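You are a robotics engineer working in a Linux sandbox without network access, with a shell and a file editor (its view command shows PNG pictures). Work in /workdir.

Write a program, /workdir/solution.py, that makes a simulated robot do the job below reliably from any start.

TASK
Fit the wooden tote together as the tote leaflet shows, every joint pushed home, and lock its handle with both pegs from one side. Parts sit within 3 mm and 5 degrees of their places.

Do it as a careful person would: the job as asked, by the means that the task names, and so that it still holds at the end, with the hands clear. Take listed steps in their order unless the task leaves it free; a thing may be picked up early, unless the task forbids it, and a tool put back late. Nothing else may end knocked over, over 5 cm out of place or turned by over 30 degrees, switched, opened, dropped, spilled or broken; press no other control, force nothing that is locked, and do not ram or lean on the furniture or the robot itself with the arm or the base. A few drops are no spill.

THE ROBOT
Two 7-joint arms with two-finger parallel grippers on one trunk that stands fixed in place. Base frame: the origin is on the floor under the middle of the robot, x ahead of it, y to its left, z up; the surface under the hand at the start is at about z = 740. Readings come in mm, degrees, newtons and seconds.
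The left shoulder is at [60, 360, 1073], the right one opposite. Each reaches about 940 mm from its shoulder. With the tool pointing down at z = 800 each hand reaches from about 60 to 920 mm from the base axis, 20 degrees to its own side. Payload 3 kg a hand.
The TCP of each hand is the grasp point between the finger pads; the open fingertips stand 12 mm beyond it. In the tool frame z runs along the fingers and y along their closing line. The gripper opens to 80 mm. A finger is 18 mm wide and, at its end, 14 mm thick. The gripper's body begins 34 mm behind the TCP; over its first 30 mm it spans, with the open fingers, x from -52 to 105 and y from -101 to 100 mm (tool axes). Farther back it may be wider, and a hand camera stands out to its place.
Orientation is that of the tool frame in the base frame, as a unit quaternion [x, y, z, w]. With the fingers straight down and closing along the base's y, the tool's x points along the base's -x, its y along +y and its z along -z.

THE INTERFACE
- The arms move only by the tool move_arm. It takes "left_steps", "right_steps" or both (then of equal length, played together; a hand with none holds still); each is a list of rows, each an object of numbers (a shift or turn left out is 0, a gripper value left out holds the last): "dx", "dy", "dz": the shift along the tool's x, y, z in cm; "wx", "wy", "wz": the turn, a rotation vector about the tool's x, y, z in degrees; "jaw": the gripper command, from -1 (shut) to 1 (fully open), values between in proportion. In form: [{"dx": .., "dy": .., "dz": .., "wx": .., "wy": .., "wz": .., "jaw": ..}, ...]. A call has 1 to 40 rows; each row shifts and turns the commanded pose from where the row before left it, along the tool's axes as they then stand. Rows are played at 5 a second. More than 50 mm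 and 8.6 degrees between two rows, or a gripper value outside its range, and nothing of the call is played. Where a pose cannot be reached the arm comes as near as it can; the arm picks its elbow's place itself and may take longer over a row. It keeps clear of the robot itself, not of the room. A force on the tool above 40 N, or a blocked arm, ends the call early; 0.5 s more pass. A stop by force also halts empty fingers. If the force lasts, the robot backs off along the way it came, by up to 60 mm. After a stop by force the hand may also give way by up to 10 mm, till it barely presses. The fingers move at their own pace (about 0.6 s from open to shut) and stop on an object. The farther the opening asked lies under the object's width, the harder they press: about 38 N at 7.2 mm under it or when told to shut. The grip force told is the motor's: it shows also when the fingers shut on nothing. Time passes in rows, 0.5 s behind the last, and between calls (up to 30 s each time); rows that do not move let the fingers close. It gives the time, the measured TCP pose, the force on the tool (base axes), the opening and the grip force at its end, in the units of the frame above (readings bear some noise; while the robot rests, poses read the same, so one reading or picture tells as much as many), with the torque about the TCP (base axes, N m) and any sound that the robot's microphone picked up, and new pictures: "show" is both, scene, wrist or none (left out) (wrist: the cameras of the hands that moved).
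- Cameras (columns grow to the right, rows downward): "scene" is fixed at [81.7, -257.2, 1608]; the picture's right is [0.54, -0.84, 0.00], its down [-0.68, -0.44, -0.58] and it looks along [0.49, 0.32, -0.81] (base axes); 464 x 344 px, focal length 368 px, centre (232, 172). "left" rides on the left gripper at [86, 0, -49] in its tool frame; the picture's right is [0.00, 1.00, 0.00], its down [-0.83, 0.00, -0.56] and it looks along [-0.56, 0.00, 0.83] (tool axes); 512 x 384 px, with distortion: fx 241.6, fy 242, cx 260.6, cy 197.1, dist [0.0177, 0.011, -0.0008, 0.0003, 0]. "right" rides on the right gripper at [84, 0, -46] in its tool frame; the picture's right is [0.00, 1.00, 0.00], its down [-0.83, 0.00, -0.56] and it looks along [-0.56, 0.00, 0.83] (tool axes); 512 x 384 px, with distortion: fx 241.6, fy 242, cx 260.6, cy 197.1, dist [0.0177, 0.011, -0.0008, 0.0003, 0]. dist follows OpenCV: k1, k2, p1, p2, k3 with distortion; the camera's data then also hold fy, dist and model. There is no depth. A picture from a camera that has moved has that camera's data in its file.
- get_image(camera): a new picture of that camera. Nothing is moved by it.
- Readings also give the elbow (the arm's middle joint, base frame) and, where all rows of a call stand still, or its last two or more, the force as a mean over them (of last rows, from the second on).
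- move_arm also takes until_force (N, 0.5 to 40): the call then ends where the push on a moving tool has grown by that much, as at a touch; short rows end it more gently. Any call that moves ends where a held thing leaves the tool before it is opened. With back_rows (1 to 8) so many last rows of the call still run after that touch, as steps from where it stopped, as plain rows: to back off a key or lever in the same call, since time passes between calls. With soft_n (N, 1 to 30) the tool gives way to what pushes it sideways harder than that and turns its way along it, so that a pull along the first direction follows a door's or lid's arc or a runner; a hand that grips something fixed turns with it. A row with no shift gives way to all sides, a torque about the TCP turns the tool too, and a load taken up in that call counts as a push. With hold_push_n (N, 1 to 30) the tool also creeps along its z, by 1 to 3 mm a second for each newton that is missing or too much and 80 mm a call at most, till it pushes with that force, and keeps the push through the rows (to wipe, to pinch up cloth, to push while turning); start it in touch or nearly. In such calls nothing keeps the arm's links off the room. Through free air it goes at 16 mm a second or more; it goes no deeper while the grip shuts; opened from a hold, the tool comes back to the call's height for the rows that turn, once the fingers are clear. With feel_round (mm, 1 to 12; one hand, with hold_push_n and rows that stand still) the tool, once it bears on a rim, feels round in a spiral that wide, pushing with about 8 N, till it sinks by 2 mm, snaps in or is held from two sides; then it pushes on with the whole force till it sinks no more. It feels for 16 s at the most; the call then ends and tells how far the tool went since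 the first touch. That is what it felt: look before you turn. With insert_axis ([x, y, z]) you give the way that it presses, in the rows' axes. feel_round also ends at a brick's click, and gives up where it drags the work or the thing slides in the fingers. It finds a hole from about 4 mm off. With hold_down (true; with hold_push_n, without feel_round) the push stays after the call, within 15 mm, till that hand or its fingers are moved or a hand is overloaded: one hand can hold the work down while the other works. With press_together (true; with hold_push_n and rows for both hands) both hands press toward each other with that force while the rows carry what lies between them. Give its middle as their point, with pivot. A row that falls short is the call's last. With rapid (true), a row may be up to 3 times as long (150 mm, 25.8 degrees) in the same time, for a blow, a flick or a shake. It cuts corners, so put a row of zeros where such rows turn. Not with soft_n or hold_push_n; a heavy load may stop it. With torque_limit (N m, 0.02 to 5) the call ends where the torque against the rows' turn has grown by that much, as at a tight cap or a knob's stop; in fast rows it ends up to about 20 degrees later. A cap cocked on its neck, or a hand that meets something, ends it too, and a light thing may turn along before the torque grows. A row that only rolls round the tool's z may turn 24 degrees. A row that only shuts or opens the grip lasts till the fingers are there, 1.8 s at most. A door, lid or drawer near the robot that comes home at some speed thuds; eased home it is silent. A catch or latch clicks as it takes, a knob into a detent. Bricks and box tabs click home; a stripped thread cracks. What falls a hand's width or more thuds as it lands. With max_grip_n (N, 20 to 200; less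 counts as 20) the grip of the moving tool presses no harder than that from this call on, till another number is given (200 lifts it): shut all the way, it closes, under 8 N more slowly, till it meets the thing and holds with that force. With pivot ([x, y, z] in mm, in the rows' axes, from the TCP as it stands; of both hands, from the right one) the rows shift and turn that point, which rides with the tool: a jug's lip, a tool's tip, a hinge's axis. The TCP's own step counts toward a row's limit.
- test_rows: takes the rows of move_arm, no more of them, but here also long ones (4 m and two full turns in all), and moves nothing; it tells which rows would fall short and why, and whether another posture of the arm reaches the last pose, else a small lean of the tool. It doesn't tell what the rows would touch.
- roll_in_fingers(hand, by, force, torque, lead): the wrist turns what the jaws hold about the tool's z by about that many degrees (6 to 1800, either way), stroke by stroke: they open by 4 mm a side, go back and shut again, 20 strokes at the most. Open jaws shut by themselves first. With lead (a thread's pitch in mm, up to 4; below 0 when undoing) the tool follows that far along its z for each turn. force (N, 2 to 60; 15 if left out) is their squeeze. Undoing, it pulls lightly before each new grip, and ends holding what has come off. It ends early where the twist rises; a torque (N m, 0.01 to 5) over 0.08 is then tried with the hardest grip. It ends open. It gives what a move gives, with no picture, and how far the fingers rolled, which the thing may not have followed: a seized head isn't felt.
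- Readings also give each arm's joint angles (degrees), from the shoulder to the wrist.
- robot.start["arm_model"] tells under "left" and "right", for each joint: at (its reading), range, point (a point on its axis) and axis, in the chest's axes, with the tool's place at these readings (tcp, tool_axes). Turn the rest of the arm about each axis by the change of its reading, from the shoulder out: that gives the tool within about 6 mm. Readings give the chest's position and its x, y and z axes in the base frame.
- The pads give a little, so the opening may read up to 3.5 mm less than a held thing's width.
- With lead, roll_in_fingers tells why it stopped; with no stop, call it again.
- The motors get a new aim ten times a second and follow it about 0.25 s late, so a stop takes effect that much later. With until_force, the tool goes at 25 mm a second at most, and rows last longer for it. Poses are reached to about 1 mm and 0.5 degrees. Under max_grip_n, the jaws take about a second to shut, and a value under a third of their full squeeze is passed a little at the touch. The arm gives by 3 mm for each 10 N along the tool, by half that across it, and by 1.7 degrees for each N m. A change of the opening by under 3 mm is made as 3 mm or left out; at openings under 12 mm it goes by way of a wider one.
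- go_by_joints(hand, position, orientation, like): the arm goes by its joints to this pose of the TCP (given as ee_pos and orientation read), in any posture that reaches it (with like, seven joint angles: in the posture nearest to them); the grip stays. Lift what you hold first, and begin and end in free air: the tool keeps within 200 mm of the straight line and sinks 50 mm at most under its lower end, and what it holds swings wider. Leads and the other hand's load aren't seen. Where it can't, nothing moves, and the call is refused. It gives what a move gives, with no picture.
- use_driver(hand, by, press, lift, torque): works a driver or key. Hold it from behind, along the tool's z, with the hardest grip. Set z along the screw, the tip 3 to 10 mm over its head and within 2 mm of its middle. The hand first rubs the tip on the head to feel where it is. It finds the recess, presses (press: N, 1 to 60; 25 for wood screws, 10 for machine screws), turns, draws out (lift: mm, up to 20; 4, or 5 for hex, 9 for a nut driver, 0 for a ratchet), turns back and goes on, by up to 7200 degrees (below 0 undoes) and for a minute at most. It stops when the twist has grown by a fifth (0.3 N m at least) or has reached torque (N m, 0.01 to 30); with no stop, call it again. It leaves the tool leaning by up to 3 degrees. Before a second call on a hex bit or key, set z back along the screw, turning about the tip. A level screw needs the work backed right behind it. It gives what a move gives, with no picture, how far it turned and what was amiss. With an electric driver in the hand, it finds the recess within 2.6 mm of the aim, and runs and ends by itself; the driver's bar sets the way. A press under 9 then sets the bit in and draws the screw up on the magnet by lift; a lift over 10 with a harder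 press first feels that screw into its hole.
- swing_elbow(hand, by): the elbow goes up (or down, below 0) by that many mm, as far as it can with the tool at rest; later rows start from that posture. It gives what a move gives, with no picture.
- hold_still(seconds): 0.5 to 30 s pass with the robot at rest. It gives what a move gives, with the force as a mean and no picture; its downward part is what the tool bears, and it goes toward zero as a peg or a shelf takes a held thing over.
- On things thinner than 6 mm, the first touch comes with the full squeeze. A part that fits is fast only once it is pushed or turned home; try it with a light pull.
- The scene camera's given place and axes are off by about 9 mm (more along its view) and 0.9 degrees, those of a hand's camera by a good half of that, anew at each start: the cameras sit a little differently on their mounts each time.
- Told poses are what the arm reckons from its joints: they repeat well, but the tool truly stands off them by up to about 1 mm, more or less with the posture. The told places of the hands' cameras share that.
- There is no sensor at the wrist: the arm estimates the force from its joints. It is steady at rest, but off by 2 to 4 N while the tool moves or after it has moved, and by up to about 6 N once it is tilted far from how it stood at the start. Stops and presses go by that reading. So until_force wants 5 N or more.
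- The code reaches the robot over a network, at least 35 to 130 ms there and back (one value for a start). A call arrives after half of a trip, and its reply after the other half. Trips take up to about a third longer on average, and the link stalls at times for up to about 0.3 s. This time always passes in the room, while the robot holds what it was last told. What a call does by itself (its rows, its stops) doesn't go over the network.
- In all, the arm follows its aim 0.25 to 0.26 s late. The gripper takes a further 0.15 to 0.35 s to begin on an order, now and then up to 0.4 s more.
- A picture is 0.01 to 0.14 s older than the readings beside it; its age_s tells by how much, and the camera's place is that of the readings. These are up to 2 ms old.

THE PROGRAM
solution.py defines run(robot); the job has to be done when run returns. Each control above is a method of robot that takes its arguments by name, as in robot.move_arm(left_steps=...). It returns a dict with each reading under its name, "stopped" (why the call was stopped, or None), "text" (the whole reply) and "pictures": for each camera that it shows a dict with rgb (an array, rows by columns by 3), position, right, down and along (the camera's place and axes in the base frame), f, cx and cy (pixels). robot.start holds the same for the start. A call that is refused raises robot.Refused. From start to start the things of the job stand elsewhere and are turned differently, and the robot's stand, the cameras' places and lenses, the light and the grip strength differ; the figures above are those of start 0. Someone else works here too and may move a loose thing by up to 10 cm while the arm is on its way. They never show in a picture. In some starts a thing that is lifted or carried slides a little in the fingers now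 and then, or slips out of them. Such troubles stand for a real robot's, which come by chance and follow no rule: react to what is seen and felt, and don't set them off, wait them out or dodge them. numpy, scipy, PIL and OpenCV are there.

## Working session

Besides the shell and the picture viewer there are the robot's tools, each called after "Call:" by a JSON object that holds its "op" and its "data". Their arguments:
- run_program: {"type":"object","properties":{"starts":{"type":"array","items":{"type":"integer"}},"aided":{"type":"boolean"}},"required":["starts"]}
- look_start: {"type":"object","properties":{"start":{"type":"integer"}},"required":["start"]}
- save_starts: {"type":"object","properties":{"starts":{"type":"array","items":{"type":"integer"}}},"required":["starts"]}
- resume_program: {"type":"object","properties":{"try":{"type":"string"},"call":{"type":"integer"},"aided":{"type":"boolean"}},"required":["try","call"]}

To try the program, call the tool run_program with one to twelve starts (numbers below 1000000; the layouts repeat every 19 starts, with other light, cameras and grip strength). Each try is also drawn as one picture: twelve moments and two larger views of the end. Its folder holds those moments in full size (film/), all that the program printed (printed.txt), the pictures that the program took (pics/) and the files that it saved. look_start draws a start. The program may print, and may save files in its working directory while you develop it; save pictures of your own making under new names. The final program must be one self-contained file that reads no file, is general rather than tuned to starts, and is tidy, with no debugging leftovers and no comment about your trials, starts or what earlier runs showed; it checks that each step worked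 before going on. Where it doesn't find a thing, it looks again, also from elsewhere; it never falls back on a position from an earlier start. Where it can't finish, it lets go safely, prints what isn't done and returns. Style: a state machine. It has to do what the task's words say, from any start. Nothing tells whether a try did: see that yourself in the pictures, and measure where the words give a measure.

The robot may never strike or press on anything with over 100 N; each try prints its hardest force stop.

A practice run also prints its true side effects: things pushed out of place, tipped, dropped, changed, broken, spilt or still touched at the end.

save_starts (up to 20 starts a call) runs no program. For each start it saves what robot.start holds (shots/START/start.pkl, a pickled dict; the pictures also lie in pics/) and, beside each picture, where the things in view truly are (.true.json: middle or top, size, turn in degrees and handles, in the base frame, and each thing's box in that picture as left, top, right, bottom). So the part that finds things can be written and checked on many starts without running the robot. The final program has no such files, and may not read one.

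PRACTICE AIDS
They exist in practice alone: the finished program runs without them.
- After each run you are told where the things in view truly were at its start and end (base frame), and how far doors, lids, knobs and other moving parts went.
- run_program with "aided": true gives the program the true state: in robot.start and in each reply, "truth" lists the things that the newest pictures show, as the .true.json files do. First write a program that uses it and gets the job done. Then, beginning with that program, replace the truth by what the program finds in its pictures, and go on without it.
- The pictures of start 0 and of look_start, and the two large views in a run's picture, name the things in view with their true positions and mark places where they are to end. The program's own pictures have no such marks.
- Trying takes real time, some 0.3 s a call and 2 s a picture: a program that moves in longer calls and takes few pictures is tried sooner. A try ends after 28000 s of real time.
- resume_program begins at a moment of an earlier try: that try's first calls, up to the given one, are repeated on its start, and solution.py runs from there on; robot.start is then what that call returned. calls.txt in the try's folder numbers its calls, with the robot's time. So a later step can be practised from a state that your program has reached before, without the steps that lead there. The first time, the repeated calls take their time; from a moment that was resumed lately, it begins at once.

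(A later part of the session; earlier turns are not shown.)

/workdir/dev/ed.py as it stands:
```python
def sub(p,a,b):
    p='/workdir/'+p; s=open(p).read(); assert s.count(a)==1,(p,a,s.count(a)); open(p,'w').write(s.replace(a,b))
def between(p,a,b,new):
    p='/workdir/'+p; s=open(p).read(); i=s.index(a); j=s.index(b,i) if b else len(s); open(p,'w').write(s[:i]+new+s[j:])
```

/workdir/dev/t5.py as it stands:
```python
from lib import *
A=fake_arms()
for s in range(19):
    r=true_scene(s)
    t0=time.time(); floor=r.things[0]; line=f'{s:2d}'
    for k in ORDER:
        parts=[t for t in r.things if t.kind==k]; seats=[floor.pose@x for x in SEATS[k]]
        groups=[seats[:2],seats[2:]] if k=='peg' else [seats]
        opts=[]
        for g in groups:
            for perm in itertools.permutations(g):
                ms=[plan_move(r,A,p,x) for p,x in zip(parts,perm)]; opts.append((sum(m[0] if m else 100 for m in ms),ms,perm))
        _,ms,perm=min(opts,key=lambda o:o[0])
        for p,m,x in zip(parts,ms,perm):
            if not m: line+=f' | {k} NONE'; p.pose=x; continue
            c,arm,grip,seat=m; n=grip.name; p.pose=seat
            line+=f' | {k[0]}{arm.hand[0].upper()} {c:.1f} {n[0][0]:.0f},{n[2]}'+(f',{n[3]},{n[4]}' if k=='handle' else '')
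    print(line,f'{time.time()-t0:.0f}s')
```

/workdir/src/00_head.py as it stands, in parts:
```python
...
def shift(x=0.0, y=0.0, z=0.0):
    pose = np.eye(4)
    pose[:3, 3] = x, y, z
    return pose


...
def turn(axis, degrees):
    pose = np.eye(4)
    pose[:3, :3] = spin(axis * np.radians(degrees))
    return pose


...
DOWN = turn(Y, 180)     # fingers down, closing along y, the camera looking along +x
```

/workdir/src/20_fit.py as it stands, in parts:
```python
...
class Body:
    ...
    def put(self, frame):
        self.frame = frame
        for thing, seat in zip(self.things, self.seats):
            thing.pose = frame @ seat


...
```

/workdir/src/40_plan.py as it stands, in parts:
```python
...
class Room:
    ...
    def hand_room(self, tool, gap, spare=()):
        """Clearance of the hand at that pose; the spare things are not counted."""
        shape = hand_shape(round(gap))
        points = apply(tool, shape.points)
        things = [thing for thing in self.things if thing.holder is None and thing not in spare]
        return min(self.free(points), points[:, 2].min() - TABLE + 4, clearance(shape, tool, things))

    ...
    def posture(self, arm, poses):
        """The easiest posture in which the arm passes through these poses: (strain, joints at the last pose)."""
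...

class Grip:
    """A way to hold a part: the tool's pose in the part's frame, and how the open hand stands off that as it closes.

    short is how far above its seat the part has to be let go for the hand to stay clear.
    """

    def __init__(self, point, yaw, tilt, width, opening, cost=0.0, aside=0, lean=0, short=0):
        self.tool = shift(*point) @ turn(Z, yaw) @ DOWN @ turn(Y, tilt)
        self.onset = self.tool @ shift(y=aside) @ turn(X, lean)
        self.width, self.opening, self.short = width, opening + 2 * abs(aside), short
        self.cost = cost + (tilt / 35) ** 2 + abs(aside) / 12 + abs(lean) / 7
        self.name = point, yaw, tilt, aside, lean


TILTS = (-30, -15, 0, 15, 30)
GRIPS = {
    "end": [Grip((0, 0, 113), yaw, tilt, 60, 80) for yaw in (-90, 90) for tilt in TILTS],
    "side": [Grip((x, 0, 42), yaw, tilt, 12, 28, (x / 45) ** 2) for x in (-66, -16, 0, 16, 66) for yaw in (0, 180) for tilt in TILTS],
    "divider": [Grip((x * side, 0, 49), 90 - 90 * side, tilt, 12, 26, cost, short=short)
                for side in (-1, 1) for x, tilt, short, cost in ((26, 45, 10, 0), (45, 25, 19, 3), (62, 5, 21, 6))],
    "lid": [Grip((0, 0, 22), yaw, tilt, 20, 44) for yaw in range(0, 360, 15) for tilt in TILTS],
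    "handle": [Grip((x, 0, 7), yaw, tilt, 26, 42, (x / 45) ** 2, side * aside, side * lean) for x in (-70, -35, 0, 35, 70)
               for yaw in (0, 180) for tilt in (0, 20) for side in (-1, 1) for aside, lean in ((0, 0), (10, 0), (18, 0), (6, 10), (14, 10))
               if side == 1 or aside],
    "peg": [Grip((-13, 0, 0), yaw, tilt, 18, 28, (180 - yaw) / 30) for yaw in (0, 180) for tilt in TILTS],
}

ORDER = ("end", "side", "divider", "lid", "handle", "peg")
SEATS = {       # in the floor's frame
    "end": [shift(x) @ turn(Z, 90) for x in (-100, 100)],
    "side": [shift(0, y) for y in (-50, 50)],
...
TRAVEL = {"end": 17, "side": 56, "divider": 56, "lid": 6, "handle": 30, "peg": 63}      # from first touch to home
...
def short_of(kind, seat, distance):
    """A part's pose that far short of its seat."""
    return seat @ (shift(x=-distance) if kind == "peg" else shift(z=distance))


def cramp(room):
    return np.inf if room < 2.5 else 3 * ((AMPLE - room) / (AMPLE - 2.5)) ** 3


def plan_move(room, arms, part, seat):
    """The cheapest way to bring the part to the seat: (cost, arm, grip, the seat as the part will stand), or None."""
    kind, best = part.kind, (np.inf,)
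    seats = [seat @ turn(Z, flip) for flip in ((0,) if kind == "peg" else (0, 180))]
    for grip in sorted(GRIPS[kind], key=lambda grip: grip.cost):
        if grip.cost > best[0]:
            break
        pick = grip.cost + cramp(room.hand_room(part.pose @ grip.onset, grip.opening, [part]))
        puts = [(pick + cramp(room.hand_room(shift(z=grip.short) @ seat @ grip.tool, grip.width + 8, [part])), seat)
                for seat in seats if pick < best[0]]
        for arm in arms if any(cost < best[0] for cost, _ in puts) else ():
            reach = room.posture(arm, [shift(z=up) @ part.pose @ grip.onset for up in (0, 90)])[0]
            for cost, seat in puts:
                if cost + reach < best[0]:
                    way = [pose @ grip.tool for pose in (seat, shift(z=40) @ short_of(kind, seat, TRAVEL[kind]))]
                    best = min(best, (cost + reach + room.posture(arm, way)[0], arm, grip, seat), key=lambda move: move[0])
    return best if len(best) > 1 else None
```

```bash
cd /workdir; for d in runs/019_start{0,2,4,7,10,11}; do echo $d; grep -E "^choose|seated" $d/log.txt | paste - - | awk '{printf "%s ", $2; s=$0; sub(/.*seated [0-9]+ m /,"",s); gsub(/ +/," ",s); print substr(s,1,95)}'; done | head -64; grep -h -B3 -A3 "left the tool" runs/019_*/log.txt | cut -c1-150
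```

```text
runs/019_start0
end 0.92/316 [-0.1 0.1 -0.5 0.1 0.2 -0. ] m 0.98/65 [ 0.7 -0. -0.2 0. 0. -0.1] true-est [0.5 0.7 0.
end 0.87/316 [ 0.2 0.2 0.1 -0.2 0.1 0.1] m 0.95/456 [-0.1 -0.1 -0.2 0. -0.1 0.1] true-est [ 0.3 0.5
side 1.00/222 [ 0.5 0.1 -0.8 -0. -0.3 0.2] m 0.86/310 [ 0.1 -0.1 -0.1 -0.1 -0. -0. ] true-est [1.1 1
side 0.98/242 [-0.3 -0.5 -0.3 -0.3 -0.3 0.2] m 0.88/434 [-0.1 0.6 0.4 0.3 -0. 0.1] true-est [0.6 0.7
divider 0.96/142 [ 0.4 0.9 -0.2 1.6 0.2 -0. ] m 0.87/772 [ 0.2 0.1 -0.4 -0. 0.1 0. ] true-est [-0.8 -0.
divider 0.98/141 [ 0.2 1.5 -0.1 1.6 -0.3 0.1] m 0.88/817 [ 0. -0. 0.1 -0. -0.1 -0. ] true-est [-1.1 0.3
lid 0.86/201 [-0.3 -1.1 0. -0.5 0.1 0.5] m 0.86/688 [-0. 0.1 0.1 0.1 0. 0. ] true-est [0.6 0.5 0. ]
handle choose handle right 1.8 ((0, 0, 7), 180, 20, -10, 0)	
runs/019_start2
end 0.84/317 [ 0.5 0.2 -0.4 -0.4 -0. -0. ] m 0.97/272 [-0. -0. -0.7 -0.1 0.1 0.1] true-est [-0. 0.4
end 0.84/314 [ 0.4 0.6 -0. -0.1 -0.1 -0.2] m 0.94/48 [-0.1 0.1 0. -0. -0. -0. ] true-est [-0.1 0.2 
side 0.97/149 [ 1.7 0.4 -1.2 0.4 -0.4 0.2] m 0.81/381 [-1.4 0.3 -0.4 -0.1 0.2 0.2] true-est [-0.2 0.
side 0.96/151 [ 0.3 -0.1 0.6 -0.1 -0.4 -0.2] m 0.89/505 [ 0.6 0.2 0.4 0.1 -0.1 -0.1] true-est [ 0.6 
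divider 0.98/88 [-0.1 1.1 -0. 1. -0.1 0. ] m 0.88/767 [ 0. -0.1 0.1 -0. -0. 0. ] true-est [-0.3 -0.2 0.
divider 0.99/86 [ 0.5 0.2 -0.3 0.3 -0.2 0.1] m 0.86/823 [ 0.2 0. -0. -0. 0. -0. ] true-est [-0.7 0.7 0.
lid 0.91/201 [ 0.3 0.6 0.3 0.4 1.2 -0.1] m 0.84/703 [-0. 0.1 -0. -0.1 -0.1 0.1] true-est [-0.3 0.7 
handle choose handle left 1.8 ((0, 0, 7), 180, 0, 0, 0)	
runs/019_start4
end 0.90/317 [ 0.1 -1.3 -0.4 -0.3 -0.1 0. ] m 0.98/266 [ 1. 0.3 -0.4 -0. -0.1 -0. ] true-est [0.5 1
end 0.92/316 [-0.4 -0.4 -0.2 -0.2 -0.1 0.1] m 1.00/42 [ 0.5 -0.1 0. 0. 0. 0.1] true-est [ 0.7 -0. 0
side 0.94/198 [ 1.1 -0.4 -0.7 -0.5 -0.2 0.1] m 0.91/294 [-0.3 -0.1 0.3 -0.2 -0. 0.1] true-est [-0.4 
side 0.98/210 [ 0.5 0.8 -0.1 0.2 -0.4 0.2] m 0.92/444 [-0.3 0.2 0.5 -0. 0.1 0.2] true-est [ 0.1 -0.5
divider 0.95/140 [-2.2 0.4 0.4 -0.2 -0.5 -0.4] m 0.89/772 [ 0. 2.3 0.3 0.2 0. -0.4] true-est [-0.6 0. 0
divider 0.98/144 [-1.1 -0.1 0.1 -0.1 0.2 -0.2] m 0.87/767 [-0.1 0.7 -0.1 -0. 0. 0.3] true-est [-0.4 0.1
lid 0.87/203 [-0.1 0.3 0.2 0.3 -0.6 0. ] m 0.82/719 [-0.2 0.3 0. 0. -0. -0. ] true-est [-0.1 0.3 0.
handle choose handle right 6.4 ((-35, 0, 7), 0, -20, 14, 10)	
runs/019_start7
end 0.90/318 [-0.2 0. -0.2 0.1 0.1 -0. ] m 0.98/273 [ 0.2 0.2 -0.1 -0. 0. -0.1] true-est [-0.1 1.2 
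end 0.88/315 [ 0.9 0.1 -0.1 -0.2 -0.1 -0.1] m 1.00/40 [-0.3 -0.6 0.1 -0. -0.1 0.1] true-est [0.3 0.
side 0.94/189 [-0.3 -0.5 -1.1 -0.3 -0.3 0.1] m 0.81/382 [ 0.1 0.5 0.7 0.2 -0.3 -0. ] true-est [-0.9 
side 0.93/230 [-0.3 0.8 0.2 0.4 -0.2 -0. ] m 0.82/415 [-0.2 0.3 0. -0. 0.2 -0. ] true-est [-1.3 1.6 
divider 1.00/90 [ 0.3 -0.4 -0.4 -0.5 -0.1 -0.2] m 0.88/772 [-0.1 0. -0.3 -0. -0. 0. ] true-est [-0.2 0.
divider 1.00/88 [-0.1 0.1 0.2 -0.2 0.8 -0.3] m 0.88/794 [-0.1 0.3 0.1 0.1 0.1 0. ] true-est [0.3 0.6 0.
lid 0.83/203 [-0.8 -0.3 0.4 0.3 0.4 0. ] m 0.81/686 [ 0.1 -0.1 0.1 -0.1 0. -0.1] true-est [0.6 0. 0
handle choose handle right 3.4 ((0, 0, 7), 0, 0, 6, 10)	
runs/019_start10
end 0.84/319 [ 0.3 0.5 -0.5 -0.3 -0. -0.1] m 0.92/273 [ 0.1 0.2 -0.6 -0.1 0.2 0. ] true-est [0.7 0.
end 0.81/312 [ 0. -0.6 -0.6 -0.2 -0.1 -0.1] m 0.86/373 [ 0.5 0. -0.1 0. 0. 0. ] true-est [-0.9 -0.1
side 0.78/230 [ 0.6 -0.2 -0.3 1.7 -0.4 0.1] m 0.91/324 [-0.1 -1.3 0. 0.2 0.1 0. ] true-est [-0.1 -0.
side 0.94/220 [ 0.9 -0.2 -1.7 -0.4 -0.4 0.2] m 0.87/425 [ 0.1 -0.3 -0.4 -0.6 0.3 -0.1] true-est [-0.
divider 1.00/88 [-0.3 0.1 -0.1 -0.4 -0.1 0.1] m 0.88/732 [-0.2 -0.1 -0.1 -0. 0. -0. ] true-est [-0.9 -0
divider 1.00/88 [-0.3 0.3 -0.4 0.3 -0.6 -0.1] m 0.86/814 [-0. 0.1 -0.2 0. -0. -0. ] true-est [-0.4 -0.2
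lid 0.89/202 [0.7 0.4 0.1 0.3 0.9 0.3] m 0.86/678 [ 0. 0.2 -0.1 0. 0.1 0. ] true-est [-0.1 -0.3 -0.
handle choose handle left 0.0 ((0, 0, 7), 180, 0, 0, 0)	
runs/019_start11
end 0.91/317 [-0.7 0.3 -0.4 0.2 0.2 0.1] m 1.00/66 [-0. 0.2 0. -0. -0. -0.1] true-est [0.6 0.4 0.2]
end 0.87/313 [-0.1 -0.3 -0.1 0. 0.1 0. ] m 0.92/371 [ 0. -0.1 0.2 0.1 -0.1 0. ] true-est [ 0. -0.1 
side 0.95/145 [-0.6 0.6 -0.6 0. 0.4 -0.2] m 0.83/323 [ 0.1 -0.4 0. 0.1 0.1 -0. ] true-est [0. 1. 0.6
side 0.97/148 [ 0.6 0.2 0.1 0.5 0.3 -0.1] m 0.87/448 [-0.5 0.5 0.6 -0. 0.2 -0.2] true-est [0. 0.9 0.
divider choose divider left 7.9 ((26, 0, 49), 0, 45, 0, 0)	
  see divider 33 m 1.00/114 [ 0.2  0.4  0.   0.4  0.1 -0.4] true-est [-0.1 -0.2  0.1]
  see divider 34 m 0.99/304 [-0.1  0.5  0.   0.8  0.1  0.1] true-est [-0.  -0.4  0. ]
  gap 11.7 [-0.3 -2.1  0.3]
    STOP left stopped in row 1 (left hand): the held thing left the tool; the commanded pose is now the measured one
Trouble: the divider stuck as it was lifted
END 245.3
--
  in hand 63 m 0.95/38 [ 0.2 -0.5  1.  -0.   0.2  0.1] 25.9
== bring t=494.2 real=588
    SOUND heard: thud
    STOP right stopped in row 4 (right hand): the held thing left the tool; the commanded pose is now the measured one
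Trouble: the hand was stopped as it rose
END 495.7
--
  see end 15 m 0.85/327 [-0.  -0.5 -0.5 -0.   0.1 -0.1] true-est [-0.2  0.2  0.2]
  see end 16 m 0.86/655 [ 0.   0.1 -0.   0.   0.   0. ] true-est [-0.2  0.1  0.2]
  gap 59.8 [ 0.5 -0.3  0.1]
    STOP left stopped in row 4 (left hand): the held thing left the tool; the commanded pose is now the measured one
Trouble: the end stuck as it was lifted
END 95.0
```

```bash
cd /workdir/dev; cat > p6.py <<'EOF'
from ed import *
f='src/40_plan.py'
between(f,'class Grip','ORDER =','''class Grip:
    """A way to hold a part: the tool's pose in the part's frame, and how the open hand stands off that as it closes."""

    def __init__(self, point, yaw, tilt, width, opening, cost=0.0, aside=0, lean=0):
        self.tool = shift(*point) @ turn(Z, yaw) @ DOWN @ turn(Y, tilt)
        self.onset = self.tool @ shift(y=aside) @ turn(X, lean)
        self.width, self.opening = width, opening + 2 * abs(aside)
        self.cost = cost + (tilt / 35) ** 2 + abs(aside) / 12 + abs(lean) / 7
        self.name = point, yaw, tilt, aside, lean


def mirrored(pairs):
    return sorted({(side * a, side * b) for a, b in pairs for side in (-1, 1)})


TILTS = (-30, -15, 0, 15, 30)
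GRIPS = {
    "end": [Grip((0, 0, 113), yaw, tilt, 60, 80) for yaw in (-90, 90) for tilt in TILTS],
    "side": [Grip((x, 0, 42), yaw, tilt, 12, 28, (x / 45) ** 2 + (tilt < 0)) for x in (-66, -16, 0, 16, 66) for yaw in (0, 180) for tilt in TILTS],
    "divider": [Grip((x * side, 0, 49), 90 - 90 * side, tilt, 12, 26, (x / 45) ** 2) for side in (-1, 1)
                for x, tilt in ((26, 45), (30, 40), (36, 35), (42, 30), (48, 25), (56, 20), (62, 15), (62, 10))],
    "lid": [Grip((0, 0, 22), yaw, tilt, 20, 40, 0, *offset) for yaw in range(0, 360, 15) for tilt in TILTS
            for offset in mirrored([(0, 0), (14, 0), (12, 10)])],
    "handle": [Grip((x, 0, 7), yaw, tilt, 26, 42, (x / 45) ** 2, *offset) for x in (-70, -35, 0, 35, 70) for yaw in (0, 180)
               for tilt in (0, 20) for offset in mirrored([(0, 0), (10, 0), (18, 0), (6, 10), (14, 10), (6, 18), (14, 18)])],
    "peg": [Grip((-12 - tilt / 7, 0, 0), 180, tilt, 18, 28, 0, *offset) for tilt in (-15, 0, 15, 30)
            for offset in mirrored([(0, 0), (10, 0), (0, 10), (0, 20), (10, 10), (10, 20), (-10, 20)])],
}

''')
between(f,'def plan_move',None,'''def plan_move(room, arms, part, seat):
    """The cheapest way to bring the part to the seat, or None.

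    It is (cost, arm, grip, the seat as the part will stand, how far above that it has to be let go).
    """
    kind, best = part.kind, (np.inf,)
    seats = [seat @ turn(Z, flip) for flip in ((0,) if kind == "peg" else (0, 180))]
    for grip in sorted(GRIPS[kind], key=lambda grip: grip.cost):
        if grip.cost > best[0]:
            break
        pick = grip.cost + cramp(room.hand_room(part.pose @ grip.onset, grip.opening, [part]))
        puts = [(*min((pick + short / 7 + cramp(room.hand_room(shift(z=short) @ seat @ grip.tool, grip.width + 8, [part]) + 3 * (kind == "peg")), short)
                      for short in ((10, 14, 18, 23) if kind == "divider" else (0,))), seat) for seat in seats if pick < best[0]]
        for arm in arms if any(put[0] < best[0] for put in puts) else ():
            reach = room.posture(arm, [shift(z=up) @ part.pose @ grip.onset for up in (0, 90)])[0]
            for cost, short, seat in puts:
                if cost + reach < best[0]:
                    way = [pose @ grip.tool for pose in (seat, shift(z=40) @ short_of(kind, seat, TRAVEL[kind]))]
                    best = min(best, (cost + reach + room.posture(arm, way)[0], arm, grip, seat, short), key=lambda move: move[0])
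    return best if len(best) > 1 else None


''')
sub('dev/t5.py',"c,arm,grip,seat=m","c,arm,grip,seat,short=m")
sub('dev/t5.py',"+(f',{n[3]},{n[4]}' if k=='handle' else '')","+(f',{n[3]},{n[4]}' if n[3] or n[4] else '')+(f' s{short}' if short else '')")
sub('dev/t5.py',"line+=f' | {k[0]}{arm","if c>4.5: line+=f' | {k[0]}{arm")
EOF
python p6.py; python t5.py | sed 's/ | /|/g' | cut -c1-220
```

```text
 0|dL 6.7 30,40 s14|dL 6.8 30,40 s14 4s
 1|dL 7.2 62,10 s23|dL 7.2 62,10 s23|hR 7.2 -70,0,14,10|peg NONE 4s
 2|dL 7.2 62,10 s23|dL 7.2 62,10 s23 4s
 3|dL 7.0 62,10 s23|dL 7.0 62,10 s23 4s
 4|dL 7.0 30,40 s14|dL 7.1 62,10 s23|hL 8.1 -70,0,-14,-10 4s
 5|dL 6.8 30,40 s14|dL 6.8 30,40 s14|hR 6.0 -35,0,14,10 4s
 6|dL 7.1 30,40 s14|dL 6.9 30,40 s14 3s
 7|dL 7.1 62,10 s23|dL 7.0 30,40 s14 4s
 8|dL 6.9 30,40 s14|dL 9.2 -30,40 s14 6s
 9|dL 7.0 30,40 s14|dL 6.9 30,40 s14 3s
10|dL 7.0 30,40 s14|dL 9.4 -36,35 s23 3s
11|dL 6.9 36,35 s23|dL 7.0 62,10 s23 3s
12|dL 7.0 30,40 s14|dL 6.9 30,40 s14|hL 4.9 70,0,-18,0 3s
13|dL 7.0 62,10 s23|dL 7.0 62,10 s23 4s
14|dL 7.1 62,10 s23|dL 7.2 62,10 s23|handle NONE|pL 5.3 -14,15,0,10 4s
15|side NONE|dL 7.1 62,10 s23|dL 7.1 62,10 s23|lid NONE 7s
16|dL 7.1 36,35 s23|dL 7.1 62,10 s23 5s
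17|dL 6.6 30,40 s14|dL 7.0 62,15 s23|peg NONE 3s
18|dL 7.0 30,40 s14|dL 7.0 30,40 s14 3s
```

```bash
cd /workdir; wc -l src/* dev/*.py; cat src/00_head.py src/10_shapes.py
```

```text
    72 src/00_head.py
   142 src/10_shapes.py
   219 src/20_fit.py
    87 src/25_spot.py
   164 src/30_arm.py
   141 src/40_plan.py
   395 src/50_job.py
   104 dev/base.py
     5 dev/brief.py
    11 dev/build.py
     7 dev/crop.py
    12 dev/e1.py
    16 dev/e10.py
     9 dev/e11.py
    21 dev/e12.py
    34 dev/e2.py
    38 dev/e3.py
    15 dev/e4.py
    14 dev/e5.py
    34 dev/e6.py
     7 dev/e7.py
     1 dev/e8.py
    15 dev/e9.py
     4 dev/ed.py
    86 dev/lib.py
    51 dev/log.py
     8 dev/main.py
    15 dev/mont.py
    58 dev/p1.py
    37 dev/p2.py
    72 dev/p3.py
    19 dev/p4.py
    47 dev/p5.py
    58 dev/p6.py
    14 dev/t1.py
    30 dev/t10.py
    17 dev/t11.py
    10 dev/t12.py
    16 dev/t2.py
    14 dev/t3.py
    25 dev/t4.py
    18 dev/t5.py
    12 dev/t6.py
     5 dev/t7.py
    16 dev/t8.py
    25 dev/t9.py
    11 dev/taps.py
    57 dev/v0.py
  2288 total
"""Fit the wooden tote together: ends, sides, dividers, lid, handle and two locking pegs.

Lengths are in mm.  Poses are 4 x 4 matrices.  Parts are found by fitting their drawings to the
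edges in the hand cameras' pictures; grasps are planned against those drawings.
"""
import functools
import itertools

import cv2
import numpy as np
from scipy import fft, ndimage
from scipy.spatial.transform import Rotation

HANDS = ("left", "right")
TABLE = 740.0
X, Y, Z = np.eye(3)


# ---------------------------------------------------------------- poses

def shift(x=0.0, y=0.0, z=0.0):
    pose = np.eye(4)
    pose[:3, 3] = x, y, z
    return pose


def spin(vector):
    """Rotation matrix of a rotation vector in radians."""
    return cv2.Rodrigues(np.asarray(vector, float))[0]


def turn(axis, degrees):
    pose = np.eye(4)
    pose[:3, :3] = spin(axis * np.radians(degrees))
    return pose


def twist(step):
    """Pose of a small step: three shifts and a rotation vector in radians."""
    pose = shift(*step[:3])
    pose[:3, :3] = spin(step[3:])
    return pose


def untwist(pose):
    return np.r_[pose[:3, 3], Rotation.from_matrix(pose[:3, :3]).as_rotvec()]


inv = np.linalg.inv


def apply(pose, points):
    return points @ pose[:3, :3].T + pose[:3, 3]


def unit(vectors):
    return vectors / np.maximum(np.linalg.norm(vectors, axis=-1, keepdims=True), 1e-9)


def apart(a, b):
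    """Distance in mm and angle in degrees between two poses."""
    step = untwist(inv(a) @ b)
    return np.linalg.norm(step[:3]), np.degrees(np.linalg.norm(step[3:]))


def heading(pose):
    return np.degrees(np.arctan2(pose[1, 0], pose[0, 0]))


DOWN = turn(Y, 180)     # fingers down, closing along y, the camera looking along +x


# ---------------------------------------------------------------- drawings of the things

def block(x0, x1, y0, y1, z0, z1):
    return np.array([[x0, y0, z0], [x1, y1, z1]], float)


def both(x0, x1, y0, y1, z0, z1):
    """A block and its mirror image in x."""
    return [block(x0, x1, y0, y1, z0, z1), block(-x1, -x0, y0, y1, z0, z1)]


def block_edges(blocks, pitch):
    """Points along the edges of a union of blocks, with their directions."""
    cuts = [np.unique(blocks[:, :, k]) for k in range(3)]
    cells = np.stack(np.meshgrid(*[(c[1:] + c[:-1]) / 2 for c in cuts], indexing="ij"), -1)
    inside = (cells[..., None, :] > blocks[:, 0]) & (cells[..., None, :] < blocks[:, 1])
    solid = np.pad(inside.all(-1).any(-1), 1).astype(int)
    points, ways = [], []
    for k in range(3):
        a, b = (k + 1) % 3, (k + 2) % 3
        grid = solid.transpose(a, b, k)
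        corner = (grid[1:, 1:] + grid[:-1, 1:] + grid[1:, :-1] + grid[:-1, :-1]) % 2
        for i, j in zip(*np.nonzero(corner.any(-1))):
            ends = cuts[k][np.nonzero(np.diff(corner[i, j]))[0]]
            for start, stop in ends.reshape(-1, 2):
                count = max(2, round((stop - start) / pitch))
                run = np.zeros((count, 3))
                run[:, a], run[:, b] = cuts[a][i], cuts[b][j]
                run[:, k] = start + (stop - start) * (np.arange(count) + 1) / (count + 1)
                points.append(run)
                ways.append(np.tile(np.eye(3)[k], (count, 1)))
    return points, ways


def ring(centre, axis, radius, count=20):
    """Points round a circle about one of the axes, with their directions."""
    a, b = np.eye(3)[(axis + 1) % 3], np.eye(3)[(axis + 2) % 3]
    angle = np.arange(count)[:, None] * 2 * np.pi / count
    return centre + radius * (np.cos(angle) * a + np.sin(angle) * b), np.cos(angle) * b - np.sin(angle) * a


class Shape:
    """A solid made of blocks and round rods (axis, a point on it, length from there, radius).

    rims are circles to be seen on it; fills are blocks that show no edges of their own.
    """

    def __init__(self, paint, blocks=(), rods=(), rims=(), fills=(), pitch=4.0):
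        self.paint, self.rods = paint, [(axis, np.array(foot, float), length, radius) for axis, foot, length, radius in rods]
        points, ways = block_edges(np.array(blocks), pitch) if len(blocks) else ([], [])
        for rim in rims:
            circle, directions = ring(*rim)
            points.append(circle)
            ways.append(directions)
        self.points, self.ways = np.vstack(points), np.vstack(ways)
        self.blocks = np.array([*blocks, *fills]).reshape(-1, 2, 3)
        hulls = []
        for axis, foot, length, radius in self.rods:
            hulls.append(np.array([foot - radius, foot + radius]))
            hulls[-1][:, axis] = foot[axis], foot[axis] + length
        self.hull = np.array([*self.blocks, *hulls])
        self.bounds = np.array([self.hull[:, 0].min(0), self.hull[:, 1].max(0)])
        self.radius = np.linalg.norm(np.abs(self.bounds).max(0))

    def edges(self, eye):
        """Edge points and directions, with the outlines of the rods as seen from eye."""
        points, ways = [self.points], [self.ways]
        for axis, foot, length, radius in self.rods:
            along = np.eye(3)[axis]
            out = (eye - foot) * (1 - along)
            near = min(radius / max(np.linalg.norm(out), 1e-6), 1.0)
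            line = foot + along * np.arange(2, length - 1, min(radius / 1.5, 2.5))[:, None]
            for side in (-1, 1):
                points.append(line + radius * (near * unit(out) + side * np.sqrt(1 - near ** 2) * np.cross(along, unit(out))))
                ways.append(np.tile(along, (len(line), 1)))
        return np.vstack(points), np.vstack(ways)

    def hides(self, eye, points, slack=0.35):
        """Which of the points lie behind or inside this solid, seen from eye."""
        rays = points - eye
        rays[np.abs(rays) < 1e-6] = 1e-6
        hidden = crosses(self.bounds[None] + np.array([[slack], [-slack]]), eye, rays)
        which = np.nonzero(hidden)[0]
        rays = rays[which]
        hit = np.zeros(len(rays), bool)
        if len(self.blocks):
            hit |= crosses(self.blocks + np.array([[slack], [-slack]]), eye, rays)
        for axis, foot, length, radius in self.rods:
            rest, start = [k for k in range(3) if k != axis], eye - foot
            span = np.sort((np.array([slack, length - slack]) - start[axis]) / rays[:, [axis]], 1).clip(0, 1)
            nearest = (-(rays[:, rest] @ start[rest]) / (rays[:, rest] ** 2).sum(1)).clip(span[:, 0], span[:, 1])
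            close = np.linalg.norm(start[rest] + nearest[:, None] * rays[:, rest], axis=1) < radius - slack
            hit |= close & (span[:, 1] > span[:, 0])
        hidden[which] = hit
        return hidden

    def distance(self, points):
        """Distance of each point from the solid; below zero inside it."""
        out = np.maximum(self.hull[:, 0] - points[:, None], points[:, None] - self.hull[:, 1])
        return (np.linalg.norm(out.clip(0), axis=2) + out.max(2).clip(None, 0)).min(1)


def crosses(blocks, eye, rays):
    """Which of the stretches from eye to eye + ray pass through one of the blocks."""
    a, b = (blocks[:, 0] - eye) / rays[:, None], (blocks[:, 1] - eye) / rays[:, None]
    return (np.minimum(a, b).max(2).clip(0) < np.maximum(a, b).min(2).clip(None, 1)).any(1)


def rack(length, width, slots):
    """A board stand: two slotted rails along y, joined at their ends."""
    cuts = [-length, *[at + side * gap for at, gap in slots for side in (-1, 1)], length]
    teeth = [b for y0, y1 in zip(cuts[::2], cuts[1::2]) for b in both(width - 12, width, y0, y1, 0, 36)]
    ties = [block(-width, width, -length, 12 - length, 0, 20), block(-width, width, length - 12, length, 0, 20)]
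    return Shape("blue", teeth + ties + both(width - 12, width, -length, length, 0, 20))


SHAPES = {
    "floor": Shape("pine", [block(-90.6, 90.6, -70, 70, -18, 0), *both(109.4, 130, -70, 70, -18, 0),
                    block(-130, 130, 25.4, 70, -18, 0), block(-130, 130, -70, -25.4, -18, 0)]),
    "end": Shape("pine", [block(-25, 25, -9, 9, -17, 28), block(-70, 70, -9, 9, 0, 28), block(-43.6, 43.6, -9, 9, 0, 56),
                  block(-30, 30, -9, 9, 0, 105), *both(56.4, 70, -9, 9, 0, 56), *both(9.4, 30, -9, 9, 0, 135)],
                 rims=[((x, 0, 120), 0, 4.6) for x in (-30, -9.4, 9.4, 30)]),
    "side": Shape("red", [block(-90.6, 90.6, -6, 6, 0, 28), block(-31.6, 31.6, -6, 6, 0, 56), *both(44.4, 90.6, -6, 6, 0, 56),
                   *both(44.4, 130, -6, 6, 28, 56), *both(109.4, 130, -6, 6, 0, 56)]),
    "divider": Shape("brown", [block(-70, 70, -6, 6, 28, 56), block(-43.6, 43.6, -6, 6, 0, 56), *both(56.4, 70, -6, 6, 0, 56)]),
    "lid": Shape("pine", [block(-44, 44, -56, 56, 0, 7), block(-31, 31, -43, 43, -6, 7)], rods=[(2, (0, 0, 7), 8, 7), (2, (0, 0, 15), 12, 10)],
                 rims=[((0, 0, z), 2, radius) for z, radius in ((7, 7), (15, 10), (27, 10))]),
    "handle": Shape("orange", both(90, 130, -9, 9, -15, 15), [(0, (-86, y, z), 172, 4) for y in (-9, 9) for z in (-11, 11)],
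                    rims=[*[((x, y, 0), 1, 4.6) for x in (-100, 100) for y in (-9, 9)],
                          *[((x, y, z), 2, 4) for x in (-86, 86) for y in (-9, 9) for z in (-11, 11)]],
                    fills=[block(-100, 100, -9.4, 9.4, -15.4, 15.4), block(-86, 86, -13, 13, -11.5, 11.5)]),
    "peg": Shape("brown", rods=[(0, (-16, 0, 0), 16, 9), (0, (0, 0, 0), 61, 4)],
                 rims=[((x, 0, 0), 0, radius) for x, radius in ((-15.6, 8.6), (-0.4, 8.6), (0, 4), (63, 2.8))]),
    "fork": Shape("pine", [block(0, 20.6, -9, 9, -15, 15), block(0, 60, -9, 9, -60, -15), block(39.4, 60, -9, 9, -15, 15)],
                  rims=[((0, 0, 0), 0, 4.5)], pitch=1.5),
    "long stand": rack(101, 40, [(-77, 6.5), (-27, 6.5), (25, 9.5), (77, 9.5)]),
    "short stand": rack(50, 72, [(-26, 6.5), (26, 6.5)]),
    "peg rest": Shape("blue", [block(-25, 25, -40, 40, 0, 16), block(-25, 25, -20.5, 20.5, 0, 21),
                       block(-25, 25, 29.5, 40, 0, 21), block(-25, 25, -40, -29.5, 0, 21)]),
}
```

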